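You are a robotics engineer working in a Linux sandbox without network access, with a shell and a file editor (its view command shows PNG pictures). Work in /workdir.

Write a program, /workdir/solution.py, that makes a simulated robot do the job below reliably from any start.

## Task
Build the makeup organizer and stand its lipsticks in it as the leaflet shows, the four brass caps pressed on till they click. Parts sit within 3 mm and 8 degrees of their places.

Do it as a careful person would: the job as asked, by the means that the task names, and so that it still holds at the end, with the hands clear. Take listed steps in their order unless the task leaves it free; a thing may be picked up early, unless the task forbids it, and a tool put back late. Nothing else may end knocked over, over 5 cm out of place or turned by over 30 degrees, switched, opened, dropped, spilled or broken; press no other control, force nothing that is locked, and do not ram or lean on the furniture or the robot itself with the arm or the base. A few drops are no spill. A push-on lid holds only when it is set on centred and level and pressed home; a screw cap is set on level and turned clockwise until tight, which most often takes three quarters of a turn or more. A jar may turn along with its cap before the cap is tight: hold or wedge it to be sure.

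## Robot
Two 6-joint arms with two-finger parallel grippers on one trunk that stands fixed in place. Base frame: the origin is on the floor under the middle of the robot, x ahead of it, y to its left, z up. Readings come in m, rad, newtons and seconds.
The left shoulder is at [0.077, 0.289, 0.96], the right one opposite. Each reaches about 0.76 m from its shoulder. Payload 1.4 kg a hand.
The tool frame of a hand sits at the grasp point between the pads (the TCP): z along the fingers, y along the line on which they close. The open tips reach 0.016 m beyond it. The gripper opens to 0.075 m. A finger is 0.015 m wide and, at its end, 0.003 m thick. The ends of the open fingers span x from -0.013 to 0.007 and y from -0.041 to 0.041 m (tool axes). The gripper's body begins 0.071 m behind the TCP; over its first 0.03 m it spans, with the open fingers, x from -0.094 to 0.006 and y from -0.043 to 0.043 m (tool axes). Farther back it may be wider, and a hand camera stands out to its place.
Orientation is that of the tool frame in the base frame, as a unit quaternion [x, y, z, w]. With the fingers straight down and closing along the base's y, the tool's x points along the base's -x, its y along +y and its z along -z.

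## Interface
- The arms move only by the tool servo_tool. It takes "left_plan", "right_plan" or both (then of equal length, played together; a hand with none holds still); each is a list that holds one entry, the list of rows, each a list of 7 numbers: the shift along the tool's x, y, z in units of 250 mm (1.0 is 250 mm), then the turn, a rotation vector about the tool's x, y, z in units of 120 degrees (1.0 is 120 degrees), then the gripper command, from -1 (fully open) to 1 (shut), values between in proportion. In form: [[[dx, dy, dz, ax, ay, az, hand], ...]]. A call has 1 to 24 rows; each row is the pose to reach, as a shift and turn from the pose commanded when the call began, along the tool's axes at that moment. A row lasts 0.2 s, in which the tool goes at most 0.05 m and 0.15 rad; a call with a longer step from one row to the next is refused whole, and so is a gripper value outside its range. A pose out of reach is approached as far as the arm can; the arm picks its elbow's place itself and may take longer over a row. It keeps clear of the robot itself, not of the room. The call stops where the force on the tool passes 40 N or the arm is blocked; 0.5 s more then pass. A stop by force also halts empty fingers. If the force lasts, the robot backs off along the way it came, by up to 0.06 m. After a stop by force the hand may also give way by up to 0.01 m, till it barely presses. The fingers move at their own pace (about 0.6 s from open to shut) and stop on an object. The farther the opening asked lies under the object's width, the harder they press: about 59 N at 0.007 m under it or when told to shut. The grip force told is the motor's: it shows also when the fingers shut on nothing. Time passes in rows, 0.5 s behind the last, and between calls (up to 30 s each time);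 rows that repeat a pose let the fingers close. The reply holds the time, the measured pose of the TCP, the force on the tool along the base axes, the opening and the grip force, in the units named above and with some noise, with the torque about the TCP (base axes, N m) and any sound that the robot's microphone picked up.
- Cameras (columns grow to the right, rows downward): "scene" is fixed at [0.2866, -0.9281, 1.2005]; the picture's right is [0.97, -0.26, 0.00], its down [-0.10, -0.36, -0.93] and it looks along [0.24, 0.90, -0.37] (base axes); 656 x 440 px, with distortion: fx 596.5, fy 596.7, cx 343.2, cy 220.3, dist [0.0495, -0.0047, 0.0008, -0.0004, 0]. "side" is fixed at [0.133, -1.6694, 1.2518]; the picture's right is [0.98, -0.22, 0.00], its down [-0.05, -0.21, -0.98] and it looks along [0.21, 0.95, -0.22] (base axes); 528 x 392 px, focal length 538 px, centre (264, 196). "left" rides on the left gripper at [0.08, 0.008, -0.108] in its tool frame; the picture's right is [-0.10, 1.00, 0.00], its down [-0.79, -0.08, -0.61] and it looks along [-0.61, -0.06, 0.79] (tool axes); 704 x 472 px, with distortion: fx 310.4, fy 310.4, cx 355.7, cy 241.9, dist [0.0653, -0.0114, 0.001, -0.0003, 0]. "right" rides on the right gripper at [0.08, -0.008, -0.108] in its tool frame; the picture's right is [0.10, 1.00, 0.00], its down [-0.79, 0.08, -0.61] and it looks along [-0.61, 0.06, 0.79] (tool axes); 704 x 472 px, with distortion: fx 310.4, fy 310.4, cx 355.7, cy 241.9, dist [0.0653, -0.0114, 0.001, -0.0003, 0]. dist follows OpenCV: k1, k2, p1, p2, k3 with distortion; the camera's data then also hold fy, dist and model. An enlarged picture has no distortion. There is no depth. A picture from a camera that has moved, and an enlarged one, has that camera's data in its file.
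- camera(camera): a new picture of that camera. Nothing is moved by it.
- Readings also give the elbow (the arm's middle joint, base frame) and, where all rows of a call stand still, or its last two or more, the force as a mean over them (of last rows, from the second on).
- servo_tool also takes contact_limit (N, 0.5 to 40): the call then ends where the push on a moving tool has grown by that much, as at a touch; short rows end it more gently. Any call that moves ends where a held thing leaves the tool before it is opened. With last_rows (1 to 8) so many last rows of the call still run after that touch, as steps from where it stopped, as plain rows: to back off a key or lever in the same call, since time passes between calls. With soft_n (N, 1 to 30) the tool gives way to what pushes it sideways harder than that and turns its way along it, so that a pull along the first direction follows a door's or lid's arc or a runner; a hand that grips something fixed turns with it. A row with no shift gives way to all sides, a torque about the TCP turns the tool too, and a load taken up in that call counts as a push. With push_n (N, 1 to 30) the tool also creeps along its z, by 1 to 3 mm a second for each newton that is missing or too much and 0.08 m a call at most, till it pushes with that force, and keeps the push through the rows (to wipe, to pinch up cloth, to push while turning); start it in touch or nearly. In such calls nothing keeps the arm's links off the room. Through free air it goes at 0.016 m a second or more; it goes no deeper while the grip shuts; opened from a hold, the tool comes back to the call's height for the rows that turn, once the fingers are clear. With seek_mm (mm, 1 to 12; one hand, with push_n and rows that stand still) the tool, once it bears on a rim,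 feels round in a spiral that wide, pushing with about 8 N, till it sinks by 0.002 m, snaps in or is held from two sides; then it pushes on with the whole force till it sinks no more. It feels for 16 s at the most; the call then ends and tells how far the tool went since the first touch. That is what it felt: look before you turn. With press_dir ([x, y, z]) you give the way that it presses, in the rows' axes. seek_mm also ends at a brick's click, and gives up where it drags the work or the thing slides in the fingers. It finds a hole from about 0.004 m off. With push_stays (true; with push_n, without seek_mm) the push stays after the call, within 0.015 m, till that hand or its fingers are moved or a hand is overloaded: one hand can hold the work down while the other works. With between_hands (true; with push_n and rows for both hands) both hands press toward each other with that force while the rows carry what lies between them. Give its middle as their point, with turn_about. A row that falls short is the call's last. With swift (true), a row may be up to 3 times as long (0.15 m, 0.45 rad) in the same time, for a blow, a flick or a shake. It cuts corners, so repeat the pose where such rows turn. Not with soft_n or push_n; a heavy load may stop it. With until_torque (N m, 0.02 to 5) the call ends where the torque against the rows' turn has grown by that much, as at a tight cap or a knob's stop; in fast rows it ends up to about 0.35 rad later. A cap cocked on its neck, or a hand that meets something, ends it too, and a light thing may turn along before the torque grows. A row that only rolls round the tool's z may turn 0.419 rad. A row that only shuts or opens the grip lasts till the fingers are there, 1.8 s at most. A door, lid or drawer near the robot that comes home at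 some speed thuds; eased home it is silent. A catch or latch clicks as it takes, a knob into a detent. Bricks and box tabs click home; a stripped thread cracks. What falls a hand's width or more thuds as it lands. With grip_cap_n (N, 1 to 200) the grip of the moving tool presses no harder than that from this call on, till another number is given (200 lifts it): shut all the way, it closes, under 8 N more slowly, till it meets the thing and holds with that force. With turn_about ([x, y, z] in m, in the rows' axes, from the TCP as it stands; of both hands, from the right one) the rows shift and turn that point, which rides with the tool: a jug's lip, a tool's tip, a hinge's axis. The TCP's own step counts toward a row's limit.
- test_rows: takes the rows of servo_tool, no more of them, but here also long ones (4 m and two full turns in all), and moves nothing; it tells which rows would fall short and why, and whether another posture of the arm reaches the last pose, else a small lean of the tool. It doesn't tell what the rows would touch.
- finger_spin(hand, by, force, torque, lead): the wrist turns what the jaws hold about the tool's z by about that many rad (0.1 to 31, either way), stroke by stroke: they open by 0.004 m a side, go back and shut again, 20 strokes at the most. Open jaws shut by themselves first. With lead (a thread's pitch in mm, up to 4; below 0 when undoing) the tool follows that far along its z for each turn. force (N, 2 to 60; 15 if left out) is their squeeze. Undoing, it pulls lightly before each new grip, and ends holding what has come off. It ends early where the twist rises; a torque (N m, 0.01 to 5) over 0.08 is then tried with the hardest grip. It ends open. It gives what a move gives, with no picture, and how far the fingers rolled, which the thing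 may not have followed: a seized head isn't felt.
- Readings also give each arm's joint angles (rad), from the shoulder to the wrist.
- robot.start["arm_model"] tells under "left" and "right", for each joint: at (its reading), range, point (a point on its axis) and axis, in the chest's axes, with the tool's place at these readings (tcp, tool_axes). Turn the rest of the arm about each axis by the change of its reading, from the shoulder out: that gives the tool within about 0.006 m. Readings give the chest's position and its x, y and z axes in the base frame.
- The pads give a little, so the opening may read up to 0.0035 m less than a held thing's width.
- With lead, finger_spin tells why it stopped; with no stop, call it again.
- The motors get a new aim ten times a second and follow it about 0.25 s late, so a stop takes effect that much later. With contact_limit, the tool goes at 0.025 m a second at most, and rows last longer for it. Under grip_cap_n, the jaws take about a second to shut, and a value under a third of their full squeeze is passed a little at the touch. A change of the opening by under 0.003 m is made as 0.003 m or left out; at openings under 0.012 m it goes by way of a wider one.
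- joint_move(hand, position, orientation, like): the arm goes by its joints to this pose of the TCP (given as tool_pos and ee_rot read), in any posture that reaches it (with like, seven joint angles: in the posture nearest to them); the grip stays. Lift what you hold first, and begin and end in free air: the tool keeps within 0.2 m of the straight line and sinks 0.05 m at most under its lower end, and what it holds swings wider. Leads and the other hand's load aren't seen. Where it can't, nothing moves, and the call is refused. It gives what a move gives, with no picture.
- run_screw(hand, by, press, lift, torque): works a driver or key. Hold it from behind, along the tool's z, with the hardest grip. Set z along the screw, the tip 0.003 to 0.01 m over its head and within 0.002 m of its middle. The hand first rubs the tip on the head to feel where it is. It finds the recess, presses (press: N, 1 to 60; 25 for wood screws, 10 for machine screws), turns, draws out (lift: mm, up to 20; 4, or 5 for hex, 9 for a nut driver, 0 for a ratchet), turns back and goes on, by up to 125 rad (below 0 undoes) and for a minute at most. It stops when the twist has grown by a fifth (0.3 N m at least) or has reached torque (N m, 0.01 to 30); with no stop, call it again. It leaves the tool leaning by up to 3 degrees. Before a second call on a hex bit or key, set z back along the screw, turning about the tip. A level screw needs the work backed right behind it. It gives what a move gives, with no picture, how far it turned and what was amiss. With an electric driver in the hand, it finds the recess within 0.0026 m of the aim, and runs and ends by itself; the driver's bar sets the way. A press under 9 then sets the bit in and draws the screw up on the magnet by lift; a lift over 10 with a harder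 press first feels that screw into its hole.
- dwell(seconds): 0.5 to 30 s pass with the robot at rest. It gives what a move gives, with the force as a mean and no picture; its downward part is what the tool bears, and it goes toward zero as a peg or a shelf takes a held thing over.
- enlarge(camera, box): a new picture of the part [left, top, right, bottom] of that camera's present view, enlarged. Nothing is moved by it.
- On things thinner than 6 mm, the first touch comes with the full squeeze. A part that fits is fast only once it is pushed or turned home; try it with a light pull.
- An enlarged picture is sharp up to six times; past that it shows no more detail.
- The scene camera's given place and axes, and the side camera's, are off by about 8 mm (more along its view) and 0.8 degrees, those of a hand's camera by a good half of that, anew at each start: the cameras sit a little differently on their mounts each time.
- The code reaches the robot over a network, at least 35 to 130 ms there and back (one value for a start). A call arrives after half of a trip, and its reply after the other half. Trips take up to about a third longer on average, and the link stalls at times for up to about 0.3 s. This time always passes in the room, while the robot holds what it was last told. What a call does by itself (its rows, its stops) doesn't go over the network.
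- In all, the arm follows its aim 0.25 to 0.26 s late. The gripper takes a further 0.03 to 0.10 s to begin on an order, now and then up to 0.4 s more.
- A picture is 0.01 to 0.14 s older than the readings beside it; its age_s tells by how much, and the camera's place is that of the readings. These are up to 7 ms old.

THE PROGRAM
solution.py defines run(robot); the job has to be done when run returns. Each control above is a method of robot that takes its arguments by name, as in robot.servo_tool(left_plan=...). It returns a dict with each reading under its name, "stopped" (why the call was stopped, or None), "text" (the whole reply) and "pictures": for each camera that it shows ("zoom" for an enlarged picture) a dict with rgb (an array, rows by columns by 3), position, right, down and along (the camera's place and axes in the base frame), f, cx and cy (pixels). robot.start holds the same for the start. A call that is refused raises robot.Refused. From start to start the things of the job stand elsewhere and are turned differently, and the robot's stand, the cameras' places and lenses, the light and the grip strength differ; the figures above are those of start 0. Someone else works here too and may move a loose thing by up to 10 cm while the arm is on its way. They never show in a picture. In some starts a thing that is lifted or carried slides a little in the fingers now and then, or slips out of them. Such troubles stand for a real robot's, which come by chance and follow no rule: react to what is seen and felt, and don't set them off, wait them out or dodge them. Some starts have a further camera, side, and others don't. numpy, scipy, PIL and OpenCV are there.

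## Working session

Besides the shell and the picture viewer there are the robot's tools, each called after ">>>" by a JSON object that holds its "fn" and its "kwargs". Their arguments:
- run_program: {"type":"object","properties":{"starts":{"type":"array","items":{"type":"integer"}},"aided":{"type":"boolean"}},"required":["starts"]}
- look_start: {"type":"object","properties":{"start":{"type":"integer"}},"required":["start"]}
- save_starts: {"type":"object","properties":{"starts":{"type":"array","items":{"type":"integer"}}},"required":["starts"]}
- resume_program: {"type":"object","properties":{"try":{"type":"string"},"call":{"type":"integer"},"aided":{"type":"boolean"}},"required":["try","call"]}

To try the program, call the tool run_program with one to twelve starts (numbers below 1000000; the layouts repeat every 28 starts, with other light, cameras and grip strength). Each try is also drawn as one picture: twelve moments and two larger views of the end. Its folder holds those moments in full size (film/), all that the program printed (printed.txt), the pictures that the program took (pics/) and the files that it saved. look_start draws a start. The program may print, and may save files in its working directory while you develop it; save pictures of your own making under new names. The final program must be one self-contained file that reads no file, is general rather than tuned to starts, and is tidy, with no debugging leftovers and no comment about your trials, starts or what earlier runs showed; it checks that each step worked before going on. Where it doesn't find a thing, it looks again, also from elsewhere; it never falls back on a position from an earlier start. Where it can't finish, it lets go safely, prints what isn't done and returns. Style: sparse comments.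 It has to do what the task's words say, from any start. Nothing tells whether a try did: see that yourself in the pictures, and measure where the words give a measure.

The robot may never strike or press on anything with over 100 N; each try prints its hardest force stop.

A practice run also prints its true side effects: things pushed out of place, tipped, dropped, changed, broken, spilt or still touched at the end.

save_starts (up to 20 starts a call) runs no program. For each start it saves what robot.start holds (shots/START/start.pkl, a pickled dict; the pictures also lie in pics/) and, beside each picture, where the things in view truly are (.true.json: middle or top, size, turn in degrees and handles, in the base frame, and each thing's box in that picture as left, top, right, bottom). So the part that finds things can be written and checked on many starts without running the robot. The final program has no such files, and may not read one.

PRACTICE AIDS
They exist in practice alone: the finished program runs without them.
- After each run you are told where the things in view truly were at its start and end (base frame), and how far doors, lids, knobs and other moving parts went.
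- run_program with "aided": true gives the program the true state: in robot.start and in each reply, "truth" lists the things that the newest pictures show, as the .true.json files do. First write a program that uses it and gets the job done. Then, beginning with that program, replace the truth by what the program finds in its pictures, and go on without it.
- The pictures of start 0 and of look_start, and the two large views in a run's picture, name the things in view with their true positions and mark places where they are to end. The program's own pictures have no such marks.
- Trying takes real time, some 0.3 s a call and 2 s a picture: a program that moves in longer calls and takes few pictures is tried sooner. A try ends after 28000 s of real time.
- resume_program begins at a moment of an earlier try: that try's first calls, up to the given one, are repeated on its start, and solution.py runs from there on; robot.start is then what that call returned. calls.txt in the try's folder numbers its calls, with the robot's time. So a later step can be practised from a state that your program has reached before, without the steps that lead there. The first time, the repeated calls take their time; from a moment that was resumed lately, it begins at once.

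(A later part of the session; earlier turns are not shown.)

```bash
cd /workdir; cat dev/src/e_scene.py
```

```text
# ---------------------------------------------------------------- the table and what is on it

ON_TABLE = np.array([1, 1, 0, 0, 0, 1])
IN_SLOT = (.4, 1, .2, .3, 1, .4)
LEANING = turn(EX * -30 * DEG)
HALF_TURNS = {BASE: spin(np.pi), DECK: spin(np.pi), DRAWER: mm(0, 15.2, 0) @ spin(np.pi)}
KNOB = np.array([[0, -58, 23], [4, -58, 23], [-4, -58, 23], [0, -58, 27]]) * MM
CELL = 5 * MM
GRID = np.stack(np.meshgrid(np.arange(.1, 1.05, CELL), np.arange(-1, 1, CELL), TABLE), -1)[:, :, 0]


def cells(P):
    return np.rint((P[..., :2] - GRID[0, 0, :2]) / CELL).clip(0, np.array(GRID.shape[1::-1]) - 1).astype(np.int32)


class Scene:
    def __init__(self, robot):
        self.robot, self.belief, self.arms, self.bodies = robot, Belief(), [], []
        self.arms = [Arm(self, name) for name in ('left', 'right')]
        self.fixed = [Camera(self.belief, None, picture_pose(picture), [10, 10, 18, .9, .9, .9], name, picture)
                      for name, picture in robot.start['pictures'].items() if name in ('scene', 'side')]
        self.base, self.deck = self.add('base', BASE), self.add('deck', DECK)
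        self.drawers = [self.add('drawer', DRAWER) for _ in range(2)]
        self.leaflet = self.add('leaflet', LEAFLET)
        self.racks = [self.add('wall rack', WALL_RACK), self.add('mirror rack', MIRROR_RACK)]
        self.walls = [self.add('wall', WALL, self.racks[0], x) for x in (0, 45, 90)]
        self.shorts = [self.add('short divider', SHORT, self.racks[0], x) for x in (130, 170)]
        self.long, self.mirror = self.add('long divider', LONG, self.racks[1], 0), self.add('mirror', MIRROR, self.racks[1], 40)
        self.cup = self.add('cup', CUP)
        self.lipsticks = [self.add(shape.colour + ' lipstick', shape) for shape in LIPSTICKS]
        self.caps = [self.add('cap', CAP) for _ in range(4)]
        self.bare, self.glimpses, self.seen, self.sounds = np.zeros(GRID.shape[:2], np.uint8), [], [], ''

    def add(self, name, shape, rack=None, x=0):
        body = Body(self.belief, name, shape)
        if rack:
            across = spin(-90 * DEG * (shape.high[0] > shape.high[1]))
            body.put(rack, mm(x, 0, 5) @ across, IN_SLOT, inv(across) @ mm(0, 0, 5))
            body.play = (1, 3, .3, .5, 5, 1), inv(across)
        self.bodies.append(body)
        return body

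    def family(self, body):
        return [body] + [b for child in self.bodies if child.parent is body for b in self.family(child)]

    def call(self, name, **arguments):
        reply = getattr(self.robot, name)(**arguments)
        self.sounds += str(reply.get('heard', ''))
        if 'left_tool_pos' in reply:
            for arm in self.arms:
                arm.read(reply)
        return reply

    def shoot(self, camera, points=None):
        """A picture; enlarged about the points, if any."""
        if points is None:
            picture = self.call('camera', camera=camera.name)['pictures'][camera.name]
        else:
            plain = camera.plain
            u, size = plain.project(apply(inv(camera.pose()), points)), np.array([plain.w, plain.h])
            half = size / 2 * np.clip(((np.ptp(u, axis=0) + 30) / size).max(), .3 if camera.parent else .18, 1)
            middle = ((u.max(0) + u.min(0)) / 2).clip(half, size - half)
            box = np.r_[middle - half, middle + half].round().astype(int).tolist()
            picture = self.call('enlarge', camera=camera.name, box=box)['pictures']['zoom']
        for arm in self.arms:
            if arm.camera is camera:
                arm.note(arm.ideal_ik(picture_pose(picture) @ inv(arm.mount))[0])
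        view = View(picture, camera)
        if len(camera.samples) < 4 and points is None:
            grid = np.stack(np.meshgrid(np.linspace(.36, .74, 30), np.linspace(-.5, .6, 60), TABLE), -1).reshape(-1, 3)
            grid = grid[~hidden(camera.pose()[:3, 3], grid, *self.blockers())]
            rgb = view.at(view.image * view.valid[..., None], view.project(apply(inv(camera.pose()), grid)))
            camera.samples.append(rgb[rgb.min(1) > 10])
            rgb = np.vstack(camera.samples)
            if len(rgb) > 30:
                blue = rgb[:, 2] / rgb[:, 0]
                camera.table_colour = np.median(rgb[blue > .93 * np.percentile(blue, 75)], axis=0)
        return view

    def blockers(self):
        others = [(b, b.shape, b.pose(), .7 * MM) for b in self.bodies if b.known] + [(None, PEDESTAL, I4, 5 * MM)]
        for arm in self.arms:
            others += [(arm.fingers, shape, T, MM) for shape, T in hand(arm.tool.pose(), arm.gap)]
        return others, np.vstack([arm.balls(arm.q) for arm in self.arms])

    def open_pixels(self, view):
        """Mask of the pixels that nothing known accounts for."""
        others, balls = self.blockers()
        eye = view.camera.pose()[:3, 3]
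        arms = [(BALL, pose(b)) for b in balls if np.linalg.norm(b - eye) > .2]
        return view.valid > view.cover([(shape, T) for _, shape, T, _ in others] + arms, 4)

    def guesses(self, view, body, free, rest):
        """Poses on the table at which the body and what it carries would fill a patch of their colours."""
        family, back = self.family(body), inv(view.camera.pose())
        places = [rest @ inv(body.pose()) @ b.pose() for b in family]
        inner = [apply(T, b.shape.inner[:12 + 48 // len(family)]) for b, T in zip(family, places)]
        hull = np.vstack([apply(T, b.shape.bulk) for b, T in zip(family, places)])
        hull = hull[ConvexHull(hull).vertices]
        hull, centre, size = hull[thin(len(hull), 24)], np.vstack(inner).mean(0), np.linalg.norm(np.vstack(inner).std(0))
        likes = [view.like(b.shape.colour) * free for b in family]
        fills = [(like - .8 * view.like('table') - .3) * free for like in likes]
        around = np.max(likes, axis=0) / min(len(family), 2) + (1 - view.like('table')) * free * (.8 if body.shape is CAP else .1)
        turns = rest is not I4 or len(body.shape.boxes) > 0
        count, Z = 6000 // len(family) if turns else 600, np.zeros((0, 3))
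        for like, points in zip(likes, inner):
            u = np.argwhere(cv2.blur(like, (3, 3)) > .6)[:, ::-1]
            if len(u):
                yaw = RANDOM.uniform(-np.pi, np.pi, count) * turns
                point = points[RANDOM.integers(len(points), size=count)]
                P = view.ground(u[RANDOM.integers(len(u), size=count)], TABLE + point[:, 2:])
                Z = np.r_[Z, np.c_[(P - np.einsum('nij,nj->ni', spin(yaw)[:, :3, :3], point - centre))[:, :2], yaw]]
        rose = spin(np.arange(16) * 22.5 * DEG)[:, :2, 0]

        def placed(Z):
            return pose(np.c_[Z[:, :2], np.full(len(Z), TABLE)]) @ spin(Z[:, 2]) @ pose(-centre * [1, 1, 0])

        def best(Z, margin, most):
            Z = Z[(Z[:, 0] > .2) & (Z[:, 0] < .9) & (abs(Z[:, 1]) < .85)]
            T, kept = back @ placed(Z), []
            rim = view.project(apply(T, hull))
            rim = np.take_along_axis(rim, (rim @ rose.T).argmax(1)[..., None], 1)
            rim = np.concatenate([rim + margin * rose, (rim + np.roll(rim, 1, 1)) / 2 + margin * unit(rose + np.roll(rose, 1, 0))], 1)
            values = np.hstack([view.at(fill, view.project(apply(T, points))) for fill, points in zip(fills, inner)])
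            score = values.mean(1) / np.maximum((values != 0).mean(1), .6) / .7 - view.at(around, rim).mean(1)
            while len(kept) < most and score.max(initial=0) > .05:
                z = Z[score.argmax()]
                kept.append([*z, score.max()])
                score[(np.linalg.norm(Z[:, :2] - z[:2], axis=1) < size) & (abs(wrap(Z[:, 2] - z[2])) < 40 * DEG)] = -9
            return np.reshape(kept, (-1, 4))

        Z = best(Z, 5, 10)
        for share in (.2, .1, .04):
            noise = RANDOM.normal(size=(120, 1, 3)) * share * [size, size, turns] * (np.arange(120) > 0)[:, None, None]
            Z = best((Z[:, :3] + noise).reshape(-1, 3), 3, 8)
        return [(z[3], T @ rest) for z, T in zip(Z, placed(Z)) if z[3] > max(.3, .7 * Z[0, 3])]

    def find(self, view, body, rests=(I4,)):
        """Looks for a body anywhere on the table."""
        family = self.family(body)
        before, saved, results = (body.parent, body.known), self.belief.save(), []
        for b in family:
            b.known = False
        free = self.open_pixels(view)
        guesses = [(*guess, rest) for rest in rests for guess in self.guesses(view, body, free, rest)]
        for b in family:
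            b.known = True
        for score, T, rest in sorted(guesses, key=lambda g: -g[0])[:4]:
            self.belief.restore(saved)
            body.put(None, T, [100, 100, .2, .1, .1, 60 * bool(len(body.shape.boxes))], inv(rest))
            fit = Fit(view, family, self.blockers)
            found = fit.run(.58, 8) and fit.evidence > min(body.shape.radius * (700 if len(body.shape.boxes) else 400) + 2, 45)
            log('   guess', body.name, round(score, 2), T[:2, 3], round(heading(T) / DEG), found, round(fit.quality, 2), fit.count, round(fit.evidence))
            if found:
                results.append((fit.evidence * score, self.belief.save()))
        self.belief.restore(max(results, key=lambda r: r[0])[1] if results else saved)
        if results:
            body.sense, body.credit = 0, 1
            self.check_sense(view, body)
        else:
            body.parent = before[0]
            for b in family:
                b.known = before[1]
        return bool(results)

    def check_sense(self, view, body):
        """Weighs a body's pose against the one turned half round, which looks much the same."""
        if body.shape not in HALF_TURNS or body.sense > 60:
            return
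        saved, evidence = self.belief.save(), []
        for T in (I4, HALF_TURNS[body.shape]):
            body.shift(T)
            body.blur(ON_TABLE)
            fit = Fit(view, [body], self.blockers)
            fit.run()
            knob = view.project(apply(inv(view.camera.pose()) @ body.pose(), KNOB))
            shows = body.shape is DRAWER and ~body.shape.hides(apply(inv(body.pose()), view.camera.pose()[:3, 3]), KNOB - EY * 4 * MM)
            evidence.append(fit.evidence + 10 * (view.at((view.like('gold') - .4 * view.like('pink') - .4 * view.like('table')) * view.valid, knob) * shows).sum())
            self.belief.restore(saved)
        body.sense += evidence[0] - evidence[1]
        log('   sense', body.name, np.round(evidence), round(body.sense))
        if body.sense < 0:
            body.shift(HALF_TURNS[body.shape])
            body.blur(ON_TABLE)
            body.sense *= -1

    def refit(self, view, body, quality):
        """Fits a body that may have moved; True if it then matches clearly better."""
        saved, results = self.belief.save(), []
        for _ in range(3):
            body.blur(*body.play)
            fit = Fit(view, [b for b in self.family(body) if b.known], self.blockers)
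            if fit.run(max(.42, quality + .08)):
                results.append((fit.evidence, self.belief.save()))
            self.belief.restore(saved)
            if fit.quality > .62:
                break
        if results:
            self.belief.restore(max(results, key=lambda r: r[0])[1])
        return bool(results)

    def gone(self, view, body):
        """Whether the table shows where the body should be."""
        X = apply(body.pose(), body.shape.inner[:60])
        others, balls = self.blockers()
        X = X[~hidden(view.camera.pose()[:3, 3], X, [o for o in others if o[0] not in self.family(body)], balls)]
        return view.at(view.like('table') * view.valid, view.project(apply(inv(view.camera.pose()), X))).sum() > 14

    def look(self, camera, points=None):
        """Takes a picture and fits what is known to it. Gives the view and the bodies that were confirmed."""
        view = self.shoot(camera, points)
        self.seen = self.digest(view)
        return view, self.seen

    def digest(self, view):
        camera = view.camera
        for arm in self.arms:
            if arm.camera is camera and arm.aligned < 2 and arm.gap > .074:
                arm.aligned += bool(Fit(view, [arm.fingers], lambda: ([], np.zeros((0, 3)))).run(.6))
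                log('  fingers', arm.aligned, twist(inv(arm.mount) @ camera.local) / np.repeat([MM, DEG], 3))
        C = np.array([apply(inv(camera.pose()) @ b.pose(), b.shape.centre) for b in self.bodies])
        shown = [b for b, c, u in zip(self.bodies, C, view.project(C)) if b.known and c[2] > 0 and b is not self.leaflet
                 and (abs(u - [view.w / 2, view.h / 2]) < np.array([view.w, view.h]) / 2 + b.shape.radius / c[2] * view.f).all()]
        saved, fit = self.belief.save(), Fit(view, shown, self.blockers)
        if not shown or not fit.run(0):
            return []
        log('  look', camera.name, ' '.join('%s %.2f/%d' % (b.name[:8], q, n) for b, q, n in zip(shown, fit.qualities, fit.amounts) if n))
        quality, amount = dict(zip(shown, fit.qualities)), dict(zip(shown, fit.amounts))
        for body in shown:
            family = [b for b in self.family(body) if b in shown]
            quality[body] = max(quality[body], sum(quality[b] * amount[b] for b in family) / (sum(amount[b] for b in family) + 1e-9))
        seen = [b for b in shown if quality[b] > .5 and amount[b] > 6]
        missed = [b for b in shown if quality[b] <= .5 and amount[b] > 10]
        if missed:
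            self.belief.restore(saved)
            if seen and not Fit(view, seen, self.blockers).run():
                seen = []
        for body in missed if camera.parent else ():
            if body.known and body.play and amount[body] > 16 and self.refit(view, body, quality[body]):
                seen.append(body)
                log('   refit', body.name)
            elif self.gone(view, body):
                body.credit -= body.parent is None
                log('   missed', body.name, body.credit)
                if body.credit <= 0 and body.parent is None:
                    for b in self.family(body):
                        b.known = False
            elif quality[body] > .36 and amount[body] > 40 and Fit(view, [body], self.blockers).run(.36):
                seen.append(body)
                log('   faint', body.name)
        for body in seen:
            body.credit = min(body.credit + 1, 2)
            self.check_sense(view, body)
        return seen

    def scan(self, camera):
        """Looks, and searches the picture for whatever is missing."""
        view = self.look(camera)[0]
        for body in self.bodies:
            if not body.known and body.parent is None and body is not self.leaflet:
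                self.find(view, body)
        if not self.leaflet.known:
            self.glimpses.append((view, inv(camera.pose()), self.open_pixels(view) * (view.like('paper') - view.like('table') - .15)))
        if camera.parent:
            self.bare |= view.at(view.like('table') * view.valid, view.project(apply(inv(camera.pose()), GRID))) > .6
        view.maps = {}
        return view

    def find_leaflet(self):
        """The pose at which the leaflet covers its print, and no more, in all pictures so far."""
        x, z = (a.ravel() for a in np.meshgrid(np.linspace(-.22, .22, 12), np.linspace(-.02, .3, 9)))
        points, inside = apply(LEANING, np.c_[x, 0 * x, z]), (abs(x) < .2) & (z > 0)
        points[:, 2] = points[:, 2].clip(0)
        Z = RANDOM.uniform([.55, -.35, -130 * DEG], [.92, .5, -50 * DEG], (3000, 3))
        for size in (.03, .015, .006, 0):
            T = pose(np.c_[Z[:, :2], np.full(len(Z), TABLE + .005)]) @ spin(Z[:, 2])
            score = sum(view.at(chart, view.project(apply(back @ T, points))) @ (2. * inside - 1)
                        for view, back, chart in self.glimpses)
            best = np.argsort(-score)[:12]
            Z = np.vstack([Z[best], (Z[best] + RANDOM.normal(size=(50, 12, 3)) * size * [1, 1, 4]).reshape(-1, 3)])
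        log('leaflet', Z[0], score.max())
        # The outline then settles on the edges between the sheet and whatever is not white.
        Z, points = Z[:1], apply(LEANING, np.c_[x, 0 * x, z].clip([-.2, 0, 0], [.2, 0, .3])[~inside])
        outward = apply(LEANING, np.c_[np.sign(x) * (abs(x) > .2), 0 * x, -1. * (z < 0)][~inside])
        for size in (.03, .02, .01, .005, .003):
            Z = np.vstack([Z, (Z + RANDOM.normal(size=(600 // len(Z), len(Z), 3)) * size * [.5, 1, 3]).reshape(-1, 3)])
            T = pose(np.c_[Z[:, :2], np.full(len(Z), TABLE + .005)]) @ spin(Z[:, 2])
            score = sum(np.sign(d) * view.at(view.image[..., 0] * (chart != 0), view.project(apply(back @ T, points - outward * d))).sum(1)
                        for view, back, chart in self.glimpses for d in (-.012, -.005, .005, .012))
            Z = Z[np.argsort(-score)[:10]]
        self.leaflet.put(None, T[score.argmax()] @ LEANING, 0)
        self.leaflet.known, self.glimpses = True, []
        log('leaflet', Z[0], score.max())

    def table_mask(self):
        count, labels, sizes, _ = cv2.connectedComponentsWithStats(cv2.morphologyEx(self.bare, cv2.MORPH_OPEN, np.ones((5, 5))))
        mask = np.zeros_like(self.bare)
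        if count > 1:
            inside = np.argwhere(labels == 1 + sizes[1:, cv2.CC_STAT_AREA].argmax())[:, ::-1]
            cv2.fillConvexPoly(mask, cv2.convexHull(inside.astype(np.int32)), 1)
        return cv2.erode(mask, np.ones((7, 7))) > 0
```

```bash
cd /workdir; cat dev/src/a_geometry.py dev/src/b_shapes.py
```

```text
"""Builds the makeup organizer of the leaflet and stands the lipsticks in it.

One Kalman filter holds the errors of the arms and cameras and the poses of all things. It is fed by fitting the
things' edges to the pictures. Grasps, regrasps and paths are planned on that model, and each step is checked in it.
"""
import itertools

import cv2
import numpy as np
from scipy.spatial import ConvexHull
from scipy.spatial.transform import Rotation

MM, DEG = 1e-3, np.pi / 180
EX, EY, EZ = np.eye(3)
I4 = np.eye(4)
TABLE = 0.74
RANDOM = np.random.default_rng(0)


class Trouble(Exception):
    """A step went wrong; it may be tried again after a fresh look."""


class Stopped(Trouble):
    """A move of an arm ended early."""


# ---------------------------------------------------------------- rigid motions

def unit(v):
    return v / np.maximum(np.linalg.norm(v, axis=-1, keepdims=True), 1e-12)


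def skew(v):
    return (np.asarray(v, float) @ np.array([[0, 0, 0, 0, 0, -1, 0, 1, 0], [0, 0, 1, 0, 0, 0, -1, 0, 0],
                                             [0, -1, 0, 1, 0, 0, 0, 0, 0]])).reshape(np.shape(v) + (3,))


def pose(p=(0, 0, 0), R=np.eye(3)):
    T = np.zeros(np.broadcast_shapes(np.shape(p)[:-1], np.shape(R)[:-2]) + (4, 4))
    T[..., :3, :3], T[..., :3, 3], T[..., 3, 3] = R, p, 1
    return T


def turn(v):
    K, a = skew(v), np.linalg.norm(v, axis=-1)[..., None, None] + 1e-12
    return pose(R=np.eye(3) + np.sin(a) / a * K + (1 - np.cos(a)) / a ** 2 * K @ K)


def spin(angle):
    return turn(np.multiply.outer(angle, EZ))


def mm(x, y, z):
    return pose(np.array([x, y, z]) * MM)


def step(d):
    """The motion of a small twist: shift, then rotation vector."""
    return pose(d[..., :3] + np.cross(d[..., 3:], d[..., :3]) / 2, turn(d[..., 3:])[..., :3, :3])


def twist(T):
    w = Rotation.from_matrix(T[..., :3, :3]).as_rotvec()
    return np.concatenate([T[..., :3, 3], w], -1)


def inv(T):
    R = np.swapaxes(T[..., :3, :3], -1, -2)
    return pose(-(R @ T[..., :3, 3:])[..., 0], R)


def apply(T, X):
    """Points X (m, 3) under one pose or a stack of poses."""
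    return X @ np.swapaxes(T[..., :3, :3], -1, -2) + (T[..., None, :3, 3] if np.ndim(X) > 1 else T[..., :3, 3])


def adjoint(T):
    A = np.zeros((6, 6))
    A[:3, :3] = A[3:, 3:] = T[:3, :3]
    A[:3, 3:] = skew(T[:3, 3]) @ T[:3, :3]
    return A


def heading(T):
    return np.arctan2(T[..., 1, 0], T[..., 0, 0])


def level(T):
    return pose(T[..., :3, 3]) @ spin(heading(T))


def lifted(T, height):
    return pose(np.multiply.outer(height, EZ)) @ T


def wrap(angle):
    return (angle + np.pi) % (2 * np.pi) - np.pi


def thin(count, most):
    return np.unique(np.linspace(0, count - 1, min(count, most)).astype(int))


# ---------------------------------------------------------------- shapes (sizes in mm)

# Log red/green and blue/green against the table's, their spreads, and the range of log brightness.
COLOURS = {
    'table': (0, 0, .035, .035, -1.0, .5),
    'white': (.17, -.19, .045, .055, -.3, 1.5),
    'paper': (.17, -.21, .05, .07, -.1, 1.5),
    'wood': (.37, -.51, .05, .085, -1.1, .5),
    'gold': (.31, -.82, .08, .16, -1.0, .7),
    'pink': (.48, -.07, .075, .045, -.7, .6),
    'green': (-.12, -.20, .04, .055, -1.4, .4),
    'red': (1.15, -.02, .22, .08, -1.2, .1),
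    'purple': (.56, .37, .11, .11, -1.0, .2),
    'orange': (.72, -.55, .075, .10, -.9, .3),
    'dark': (.14, -.14, .06, .06, -3.0, -.4),
}
NAMES = list(COLOURS)


def segment(a, b, pitch):
    n = max(2, int(np.linalg.norm(b - a) / pitch + .6))
    return a + (np.arange(n)[:, None] + .5) / n * (b - a)


class Shape:
    """Boxes, convex hulls and turned profiles, with their edges as rows: point, tangent, two normals, id, colour."""

    def __init__(self, colour, boxes=(), lathes=(), hulls=(), lines=(), bevel=.5, pitch=2.):
        self.colour, self.bevel, self.pitch, self.rows = colour, bevel * MM, pitch * MM, []
        self.boxes = np.array(boxes, float).reshape(-1, 3, 2) * MM
        self.lathes = [(T, np.array(profile, float) * MM, tint) for T, profile, tint in lathes]
        self.corners = [np.array(list(itertools.product(*b))) for b in self.boxes] + [np.array(h) * MM for h in hulls]
        faces = [np.unique(ConvexHull(c).equations.round(6), axis=0) for c in self.corners]
        most = max([len(f) for f in faces], default=1)
        self.planes = np.array([np.resize(f, (most, 4)) for f in faces]).reshape(-1, most, 4)
        for box in self.boxes:
            self.add_box(box)
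        for T, profile, tint in self.lathes:
            self.add_circles(T, profile, tint)
        for a, b, n1, n2 in lines:
            a, b = np.array(a) * MM, np.array(b) * MM
            self.add(segment(a, b, self.pitch), unit(b - a), n1, n2, colour)
        self.edges = np.vstack(self.rows or [np.zeros((0, 14))])
        cloud = [self.edges[:, :3]]
        for c, planes in list(zip(self.corners, faces))[len(self.boxes):]:
            cloud += [c] + [segment(a, b, 4 * MM) for a, b in itertools.combinations(c, 2)
                            if (abs(np.c_[[a, b], [1, 1]] @ planes.T).max(0) < 1e-5).sum() > 1]
        for T, profile, _ in self.lathes:
            ring = spin(np.arange(12) * 30 * DEG)[:, :3, 0] * profile[:, 0].max()
            cloud += [apply(T, ring + EZ * h) for h in np.arange(profile[:, 1].min(), profile[:, 1].max(), 6 * MM)]
        cloud = np.vstack(cloud)
        self.low, self.high = cloud.min(0), cloud.max(0)
        self.centre, self.radius = (self.low + self.high) / 2, np.linalg.norm(self.high - self.low) / 2
        self.hull = cloud[ConvexHull(cloud).vertices]
        cell = np.clip(self.radius / 8, 3 * MM, 9 * MM)
        self.cloud = np.vstack([self.hull[thin(len(self.hull), 40)],
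                                cloud[np.unique(np.round(cloud / cell), axis=0, return_index=True)[1]]])
        inner = RANDOM.uniform(self.low, self.high, (1200, 3))
        self.inner = inner[self.distance(inner) <= 0]
        self.bulk = np.vstack(self.corners or [self.hull])

    def add(self, P, tangent, n1, n2, colour):
        tail = [len(self.rows), NAMES.index(colour)]
        self.rows.append(np.hstack([P] + [np.broadcast_to(x, (len(P), np.shape(x)[-1])) for x in (tangent, n1, n2, tail)]))

    def add_box(self, box):
        for k, si, sj in itertools.product(range(3), (0, 1), (0, 1)):
            i, j = (k + 1) % 3, (k + 2) % 3
            ends = np.zeros((2, 3))
            ends[:, k], ends[:, i], ends[:, j] = box[k], box[i, si], box[j, sj]
            P, u, v = segment(*ends, self.pitch), np.eye(3)[i] * (2 * si - 1), np.eye(3)[j] * (2 * sj - 1)
            beside = (P[:, None] + .2 * MM * np.array([u - v, v - u, u + v]))[:, :, None]
            buried = ((beside > self.boxes[..., 0]) & (beside < self.boxes[..., 1])).all(3).any((1, 2))
            self.add(P[~buried], np.eye(3)[k], u, v, self.colour)

    def add_circles(self, T, profile, colour):
        normals, R = unit(np.diff(profile, axis=0)[:, ::-1] * [1, -1]), T[:3, :3].T
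        for k, (r, h) in enumerate(profile):
            if r > 0:
                n = 20 if r < 5 * MM else 36 if r < 15 * MM else 72
                out = spin(np.arange(n) * 2 * np.pi / n)[:, :3, 0]
                n1, n2 = (out * a + EZ * b for a, b in normals[np.clip([k - 1, k], 0, len(normals) - 1)])
                self.add(apply(T, out * r + EZ * h), np.cross(EZ, out) @ R, n1 @ R, n2 @ R, colour)

    def outline(self, eye):
        """The edges that show from the eye: point, tangent, outward normal (zero on creases), id, colour."""
        E = self.edges
        facing = np.einsum('ikj,ij->ik', E[:, 6:12].reshape(-1, 2, 3), unit(eye - E[:, :3]))
        front = facing > np.where((E[:, [7, 10]] < 0) & (facing[:, ::-1] <= 0) & (self is MIRROR), .3, 0)
        E, rim = E[front.any(1)], (front[:, :1] ^ front[:, 1:])[front.any(1)]
        both = E[:, 6:9] + E[:, 9:12]
        out = unit(np.cross(E[:, 3:6], eye - E[:, :3]))
        out *= np.sign((out * both).sum(1, keepdims=True))
        rounded = self.bevel * (np.where(rim, out, unit(both)) - both) * (E[:, 12:13] < 12 * len(self.boxes))
        rows = [np.hstack([E[:, :3] + rounded, E[:, 3:6], out * rim, E[:, 12:]])]
        for T, profile, colour in self.lathes:
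            e = apply(inv(T), eye)
            for (r0, h0), (r1, h1) in zip(profile, profile[1:]):
                c = (r0 + (e[2] - h0) * (r1 - r0) / (h1 - h0)) / np.hypot(e[0], e[1]) if h1 > h0 + MM else 1
                for a in np.arctan2(e[1], e[0]) + np.arccos(c) * np.array([1, -1]) if abs(c) < 1 else ():
                    u = np.array([np.cos(a), np.sin(a), 0])
                    A, B = apply(T, np.array([u * r0 + EZ * h0, u * r1 + EZ * h1]))
                    P = segment(A, B, 1.2 * MM)
                    tail = [*unit(B - A), *T[:3, :3] @ u, len(self.rows) + len(rows), NAMES.index(colour)]
                    rows.append(np.hstack([P, np.tile(tail, (len(P), 1))]))
        return np.vstack(rows)

    def hides(self, eye, X, grow=0.):
        """Which of the points X lie behind this shape."""
        d = X - eye
        far = 1 - (MM + 2 * grow) / np.linalg.norm(d, axis=1)
        with np.errstate(all='ignore'):
            slope = np.tensordot(d, self.planes[..., :3], (1, 2))
            t = -(self.planes[..., :3] @ eye + self.planes[..., 3] + self.bevel * .45 + .05 * MM - grow) / slope
            enter, leave = np.where(slope < 0, t, 0).max(2), np.where(slope >= 0, t, 9).min(2)
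            hit = ((enter < leave) & (enter > 0) & (enter < far[:, None])).any(1)
            for T, profile, _ in self.lathes:
                e, u = apply(inv(T), eye), d @ T[:3, :3]
                for (r0, h0), (r1, h1) in zip(profile, profile[1:]):
                    if h0 == h1:
                        t = (h0 - e[2]) / u[:, 2]
                        r = np.hypot(e[0] + t * u[:, 0], e[1] + t * u[:, 1])
                        hit |= (t > 0) & (t < far) & (r > min(r0, r1)) & (r < max(r0, r1) - .1 * MM + grow)
                        continue
                    k = (r1 - r0) / (h1 - h0)
                    r, w = r0 + (grow - .1 * MM) * np.sign(h1 - h0) + k * (e[2] - h0), k * u[:, 2]
                    a, b, c = u[:, 0] ** 2 + u[:, 1] ** 2 - w * w, u[:, :2] @ e[:2] - r * w, e[:2] @ e[:2] - r * r
                    for t in (-b + np.sqrt(b * b - a * c) * np.array([[1], [-1]])) / a:
                        h = e[2] + t * u[:, 2]
                        hit |= (t > 0) & (t < far) & (h > min(h0, h1)) & (h < max(h0, h1))
        return hit

    def outside(self, X):
        """Distance of the points from the bounding box."""
        return np.linalg.norm(np.maximum(np.maximum(self.low - X, X - self.high), 0), axis=-1)

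    def distance(self, X):
        d = (np.tensordot(X, self.planes[..., :3], (1, 2)) + self.planes[..., 3]).max(2).min(1, initial=1.)
        for T, profile, _ in self.lathes:
            P, h = apply(inv(T), X), profile[:, 1]
            radial = np.hypot(P[:, 0], P[:, 1]) - profile[:, 0].max()
            d = np.minimum(d, np.maximum(radial, abs(P[:, 2] - (h.max() + h.min()) / 2) - np.ptp(h) / 2))
        return d

    def solids(self):
        """Corner points of each convex piece."""
        ring = spin(np.arange(12) * 30 * DEG)[:, :3, 0]
        return self.corners + [apply(T, np.vstack([ring * r + EZ * h for r, h in p])) for T, p, _ in self.lathes]


class Ball:
    """A piece of an arm."""
    centre, radius = np.zeros(3), 46 * MM
    cloud = unit(np.array([p for p in itertools.product((-1, 0, 1), repeat=3) if any(p)])) * radius

    def distance(self, X):
        return np.linalg.norm(X, axis=-1) - self.radius

    outside = distance

    def solids(self):
        return [self.cloud]


def slotted(x0, x1, y, floor, top, slots):
    xs = [x0] + [x + s * half for x, half in slots for s in (-1, 1)] + [x1]
    return [(a, b, -y, y, floor, top) for a, b in zip(xs[::2], xs[1::2])]


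def fence(x, y, a, b, wall_x, wall_y, z0, z1):
    return [(x - a - wall_x, x + a + wall_x, y - b - wall_y, y - b, z0, z1), (x - a - wall_x, x - a, y - b, y + b, z0, z1),
            (x - a - wall_x, x + a + wall_x, y + b, y + b + wall_y, z0, z1), (x + a, x + a + wall_x, y - b, y + b, z0, z1)]


def lipstick_shape(colour):
    return Shape(colour, lathes=[(I4, [(0, 0), (10, 0), (10, 23.5)], colour), (I4, [(10.3, 23.5), (10.3, 29)], 'gold'),
                                 (I4, [(10, 29), (10, 75.5), (9.4, 76), (0, 76)], colour)])


def finger_shape(side):
    """A finger about its inner face, in the tool's axes. Each section gives z, back x, front x and the two thicknesses."""
    sections = [(16, 7, -9, 3, 3), (-11, 7, -27, 6.3, 4), (-34, 7, -47, 16, 10), (-50, 7, -95, 25, 27), (-71, 7, -95, 29, 29)]
    rings = [[(x, y * side, z) for x, thick in ((back, a), (front, b)) for y in (0, thick)] for z, back, front, a, b in sections]
    return Shape('dark', hulls=[a + b for a, b in zip(rings, rings[1:])], bevel=0)


def finger_edges():
    """The outline of the open fingers as the hand's camera sees it."""
    lines = [((6.05, 39.6, 11.85), (6.2, 43.4, -10), EX, (0, 1, .3)), ((6.25, 44.8, -14.7), (6.4, 55, -39.4), EX, (0, 1, .3)),
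             ((-12.9, 36.8, 8), (-27.4, 36.8, -13), -EY, (-.82, 0, .57))]
    return Shape('dark', lines=[np.array(line) * [1, side, 1] for line in lines for side in (1, -1)], bevel=0)


# A part's frame is under its middle; x runs to the right as seen from the organizer's front, y to its back.
RODS = [(x, y) for y in (50, -50) for x in (122, -122)]
GROOVES = (100, 0, -100)
BASE = Shape('white', [(-135, 135, -65, 65, 2.7, 8), (-135, 135, -65, -55.4, 8, 14), (-135, 135, 55.4, 65, 8, 14),
                       (-104, 104, 57, 63.5, 14, 37.5)] + slotted(-135, 135, 55.4, 8, 14, [(x, 4.5) for x in GROOVES[::-1]]),
             [(mm(x, y, 0), [(2.9, 14), (2.9, 78.8), (1.7, 80), (0, 80)], 'gold') for x, y in RODS])
DECK = Shape('wood', [(-135, 135, -65, 65, 0, 8)] + fence(-42, -14, 41.9, 27.4, 4.1, 4.1, 8, 30)
             + fence(0, 46, 70.7, 2.9, 4.1, 5.2, 8, 24)
             + [(x, x + 2.8, y, y + 2.2, 8, 29.3) for x in (-83.9, -2.9) for y in (-18.1, -12.1)],
             [(mm(x, y, 0), [(3.6, 8.01), (3.6, 8)], 'wood') for x, y in RODS]
             + [(mm(58, -12, 0), [(29.4, 8), (29.4, 17.6), (25.7, 17.6), (25.7, 8)], 'wood')])
WALL = Shape('wood', [(-4, 4, -55, 55, 0, 56)], pitch=1.5)
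LONG = Shape('white', [(-41.5, 41.5, -1.5, 1.5, 0, 17)] + slotted(-41.5, 41.5, 1.5, 17, 34, [(-14.4, 1.8), (14.4, 1.8)]),
             bevel=.2, pitch=1.)
SHORT = Shape('white', [(-1.5, 1.5, -27, 27, 17, 34), (-1.5, 1.5, -27, -1.8, 0, 17), (-1.5, 1.5, 1.8, 27, 0, 17)],
              bevel=.2, pitch=1.)
MIRROR = Shape('pink', [(-70, 70, -2.5, 2.5, 0, 110)], pitch=1.5)
MIRROR.inner = MIRROR.inner[((abs(MIRROR.inner[:, 0]) > 64 * MM) | (MIRROR.inner[:, 2] > 104 * MM)) & (MIRROR.inner[:, 2] > 15 * MM)]
DRAWER = Shape('pink', [(-45, 45, -46.5, 61.7, 0, 2)] + fence(0, 7.6, 42.2, 51.3, 2.8, 2.8, 2, 47),
               [(mm(0, -46.5, 23) @ turn(EX * 90 * DEG), [(3.9, 0), (3.9, 7.5), (7.8, 7.5), (7.8, 13.5), (5.8, 15.5), (0, 15.5)],
                 'gold')], bevel=1.)
CUP = Shape('green', lathes=[(I4, [(0, 0), (25, 0), (25, 75), (22, 75), (22, 4), (0, 4)], 'green')])
CAP = Shape('gold', lathes=[(I4, [(3.2, 0), (7, 0), (7, 11), (4, 14), (0, 14)], 'gold')])
WALL_RACK = Shape('wood', [(-20, 190, -35, 35, 0, 5)]
                  + slotted(-20, 190, 35, 5, 14.3, [(0, 5), (45, 5), (90, 5), (130, 2.3), (170, 2.3)]))
MIRROR_RACK = Shape('wood', [(-20, 60, -40, 40, 0, 5)] + slotted(-20, 60, 40, 5, 14.3, [(0, 2.3), (40, 3.4)]))
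LEAFLET = Shape('white', [(-200, 200, 0, 3, 0, 300)], pitch=5.)
LEAFLET.colour = 'paper'
FINGERS = {side: finger_shape(side) for side in (1, -1)}
FINGER_EDGES = finger_edges()
PALM = Shape('dark', bevel=0, hulls=[list(itertools.product(*box)) for box in (
    ((-94, 8), (-45, 45), (-84, -69)), ((-20, 8), (-42, 42), (-69, -56)), ((-78, -10), (-34, 34), (-170, -84)),
    ((-92, -70), (-22, 22), (-108, -84)), ((-10, 80), (-14, 14), (-124, -112)))]
    + [[(x, y, z) for x, z in ((70, -115), (90, -100), (105, -120), (85, -135)) for y in (-21, 21)]])
PLATES = (WALL, LONG, SHORT, MIRROR)
LIPSTICKS = [lipstick_shape(colour) for colour in ('red', 'purple', 'orange')]
BALL = Ball()
TABLETOP = Shape('table', [(150, 1200, -1000, 1000, 700, 740)], pitch=500.)
PEDESTAL = Shape('dark', [(-100, 140, -400, 400, 860, 920)], pitch=10.)
```

```bash
cd /workdir; cat dev/hook.py dev/build.sh dev/ck.py dev/l.sh dev/ed.py
```

```text
# ---- development harness (not part of the final program)
import os as _os, pickle as _pickle, time as _time, zlib as _zlib
np.set_printoptions(precision=2, suppress=True, linewidth=220)
class Recorder:
    def __init__(s, robot):
        s.robot, s.start, s.Refused, s.n = robot, robot.start, robot.Refused, 0
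        s.file = open('tape.pkl', 'wb'); s.keep('start', {}, robot.start)
    def keep(s, name, kw, r):
        if isinstance(r, dict):
            r = dict(r); r['pictures'] = {c: {**p, 'rgb': cv2.imencode('.png', p['rgb'], [cv2.IMWRITE_PNG_COMPRESSION, 1])[1]} for c, p in r['pictures'].items()}
        _pickle.dump((name, kw, r), s.file); s.file.flush()
    def __getattr__(s, name):
        def call(**kw):
            try: r = getattr(s.robot, name)(**kw)
            except s.Refused as e: s.keep(name, kw, str(e)); log('REFUSED', name, e); raise
            s.n += 1; s.keep(name, kw, r)
            if 'truth' in r: s.truth = r['truth']
            if r.get('stopped') or r.get('heard') not in (None,'','snap'): log('EVENT',s.n,r.get('time_s'),r.get('stopped'),'|',r.get('heard'))
            return r
        return call
_log = []
def log(*a):
    if not _log: _log.append(open('log.txt', 'w'))
    print(*a, file=_log[0], flush=True)
class _Pk(_pickle.Pickler):
    def persistent_id(s, o):
        if isinstance(o, Recorder): return 'robot'
        if isinstance(o, type) and globals().get(o.__name__) is o: return ('g', o.__name__)
        if isinstance(o, Shape): return ('l', LIPSTICKS.index(o)) if o in LIPSTICKS else ('g', [k for k, v in globals().items() if v is o][0])
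        if isinstance(o, View): return ('v', o.f, tuple(o.c), o.w, o.h)
def checkpoint(S, tag=''):
    name = f'ck{S.robot.n + 1}.pkl'; _Pk(open(name, 'wb')).dump(S); log('CHECKPOINT', S.robot.n, tag, 'cpu %.0f' % _time.process_time(), 'rss', __import__('resource').getrusage(0).ru_maxrss//1024)
def restore(path, robot):
    class U(_pickle.Unpickler):
        def persistent_load(s, p):
            if p == 'robot': return robot
            if p[0] == 'v':
                v = View.__new__(View); v.f, v.c, v.w, v.h = p[1], np.array(p[2]), p[3], p[4]; return v
            return globals()[p[1]] if p[0] == 'g' else LIPSTICKS[p[1]]
    return U(open(path, 'rb')).load()
_look = Scene.look; _shots = [0]
def _look2(S, camera, points=None):
    view, seen = _look(S, camera, points); _shots[0] += 1
    if isinstance(S.robot, Recorder):
        im = view.image.astype(np.uint8)[..., ::-1].copy(); known = [b for b in S.bodies if b.known]
        f = Fit(view, [b for b in known if b in seen or b.parent is not None or b.shape.radius > .1], S.blockers)
        if f.bodies: f.sample()
        if f.count:
            f.linearise(); o, w = view.match(f.u, f.normal, f.rim, f.colours, 1.2 * max(1, view.f * MM / np.median(f.depth) / 5))
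            for u, k in zip(f.u, w): cv2.circle(im, tuple(np.rint(u * 8).astype(int)), 6, (0, 255, 0) if k > .4 else (0, 0, 255), -1, cv2.LINE_AA, 3)
        cv2.imwrite('o%03d.jpg' % S.robot.n, im); log('  picture', S.robot.n)
    return view, seen
Scene.look = _look2
_digest = Scene.digest
def _digest2(S, view):
    if type(S.robot) is not Recorder: return _digest(S, view)
    import io; buf = io.BytesIO(); g, S.glimpses = S.glimpses, []; _Pk(buf).dump(S); S.glimpses = g
    at = _log[0].tell() if _log else 0; seen = _digest(S, view)
    text = open('log.txt').read()[at:] if _log else ''
    if any(w in text for w in ('refit', 'missed', 'faint')) or any(a.held and a.held not in seen for a in S.arms) or S.move and S.move.body not in seen:
        open('snap%d.pkl' % S.robot.n, 'wb').write(buf.getvalue())
    return seen
Scene.digest = _digest2
def load(path,robot):
    S=restore('/workdir/runs/'+path,robot); robot.n=int(path.split('ck')[1][:-4])-1
    class R: start=tape0(path.split('/')[0])
    F=Builder(R)
    for k,v in F.__dict__.items(): S.__dict__.setdefault(k,v)
    for a,b in zip(S.arms,F.arms):
        for k,v in b.__dict__.items(): a.__dict__.setdefault(k,v)
    return S,F
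def tape0(run):
    r=_pickle.load(open('/workdir/shots/0/start.pkl','rb')); return r
def reseat(S,F):
    m=dict(zip(F.bodies,S.bodies)); S.seats={m[b]:s for b,s in F.seats.items()}
    for s in S.seats.values(): s.parent=m[s.parent]
    S.steps=[[m[b] for b in st] for st in F.steps]
def loop(S,limit=5,minutes=200):
    n=idle=0; t0=_time.time(); skipped=[]
    while (S.todo() or S.move) and _time.time()-t0<minutes*60 and not _os.path.exists('/workdir/STOP'):
        before=len(S.done)
        try: S.next_move(); checkpoint(S)
        except Trouble as t: log('TROUBLE',t); print('TROUBLE',t); n+=1
        idle+=1
        if len(S.done)>before: n=idle=0
        if (n>=limit or idle>22) and not any(a.held for a in S.arms) or n>limit+3:
            todo=S.todo(); log('SKIP',[b.name for b in todo]); print('SKIP',[b.name for b in todo]); n=idle=0; S.move=None; S.reserved=[]
            if not todo or todo[0] in S.walls+[S.deck] or any(a.held for a in S.arms): break
            skipped+=todo; S.done|=set(todo)
    try: S.retire(*S.arms)
    except Trouble as t: log('TROUBLE',t)
    for b,s in S.seats.items(): log('END',b.name,b in S.done and b not in skipped,S.offset(b,s)/np.repeat([MM,DEG],3) if b.parent is s.parent else '')
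    print('not done:',[b.name for b in S.seats if b not in S.done or b in skipped])
cd /workdir; cat dev/src/*.py dev/hook.py ${1:-/tmp/e.py} > solution.py; python -c "
import time; t=time.time(); exec(open('/workdir/solution.py').read()); print('built',time.time()-t)"
# offline access to checkpoints
exec(open('/workdir/dev/sim.py').read().split("if __name__")[0])
import glob,os
exec(open('/workdir/dev/hook.py').read().split('_look = Scene.look')[0].replace('def log(','def _unused(').replace('globals()','ns'))
def opened(path):
    S=restore(path,None)
    class R: start=pickle.load(open('/workdir/shots/0/start.pkl','rb')); Refused=KeyError
    F=Builder(R); S.robot=R
    for k,v in F.__dict__.items(): S.__dict__.setdefault(k,v)
    for a,b in zip(S.arms+S.bodies,F.arms+F.bodies):
        for k,v in b.__dict__.items(): a.__dict__.setdefault(k,v)
    return S,F
def surveyed(s):
    run=[r for r in glob.glob(f'/workdir/runs/02[123]_start{s}')][0]
    S,F=opened(min(glob.glob(run+'/ck*.pkl'),key=lambda p:int(p.split('ck')[-1][:-4])))
    m=dict(zip(F.bodies,S.bodies)); S.seats={m[b]:x for b,x in F.seats.items()}
    for x in S.seats.values(): x.parent=m[x.parent]
    return S
def draw(S,name,extra=()):
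    im=np.full((900,560,3),255,np.uint8); px=lambda P:np.c_[(P[:,0]-.1)*640,(.7-P[:,1])*640].astype(np.int32)
    m=S.table_mask(); [cv2.circle(im,tuple(map(int,u)),2,(235,225,215),-1) for u in px(GRID[m])]
    for b in S.bodies:
        if b.known:
            H=cv2.convexHull(px(apply(b.pose(),b.shape.hull))); cv2.polylines(im,[H],True,(0,0,200) if b.shape is CAP else (0,0,0),1)
            if b.parent is None: cv2.putText(im,b.name[:6],tuple(map(int,H[:,0].mean(0))),0,.4,(200,0,0))
    for P in extra: cv2.polylines(im,[cv2.convexHull(px(P))],True,(0,160,0),1)
    cv2.imwrite(name,im)
# l.sh run [from to]: the log between two call numbers
awk -v a=${2:-0} -v b=${3:-99999} '/picture|CHECKPOINT/{n=$2} n>=a&&n<=b&&!/guess|sense|  look|picture|in hand|fingers|^missing|^leaflet|^END|CHECKPOINT/{print n": "$0}' /workdir/runs/$1/log.txt | sed -E 's/ sd \[.*//; s/([0-9]\.[0-9])[0-9]+/\1/g; s/ +/ /g' | cut -c1-150
def sub(f,a,b,n=1):
    p=[x for x in __import__('glob').glob('/workdir/dev/src/*.py') if x.split('/')[-1].startswith(f)][0]
    s=open(p).read(); assert a in s,(f,a); open(p,'w').write(s.replace(a,b) if n==0 else s.replace(a,b,n))
def cut(f,a,b,new):
    p=[x for x in __import__('glob').glob('/workdir/dev/src/*.py') if x.split('/')[-1].startswith(f)][0]
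    s=open(p).read(); i=s.index(a); j=s.index(b,i+1) if b else len(s); open(p,'w').write(s[:i]+new+s[j:])
```

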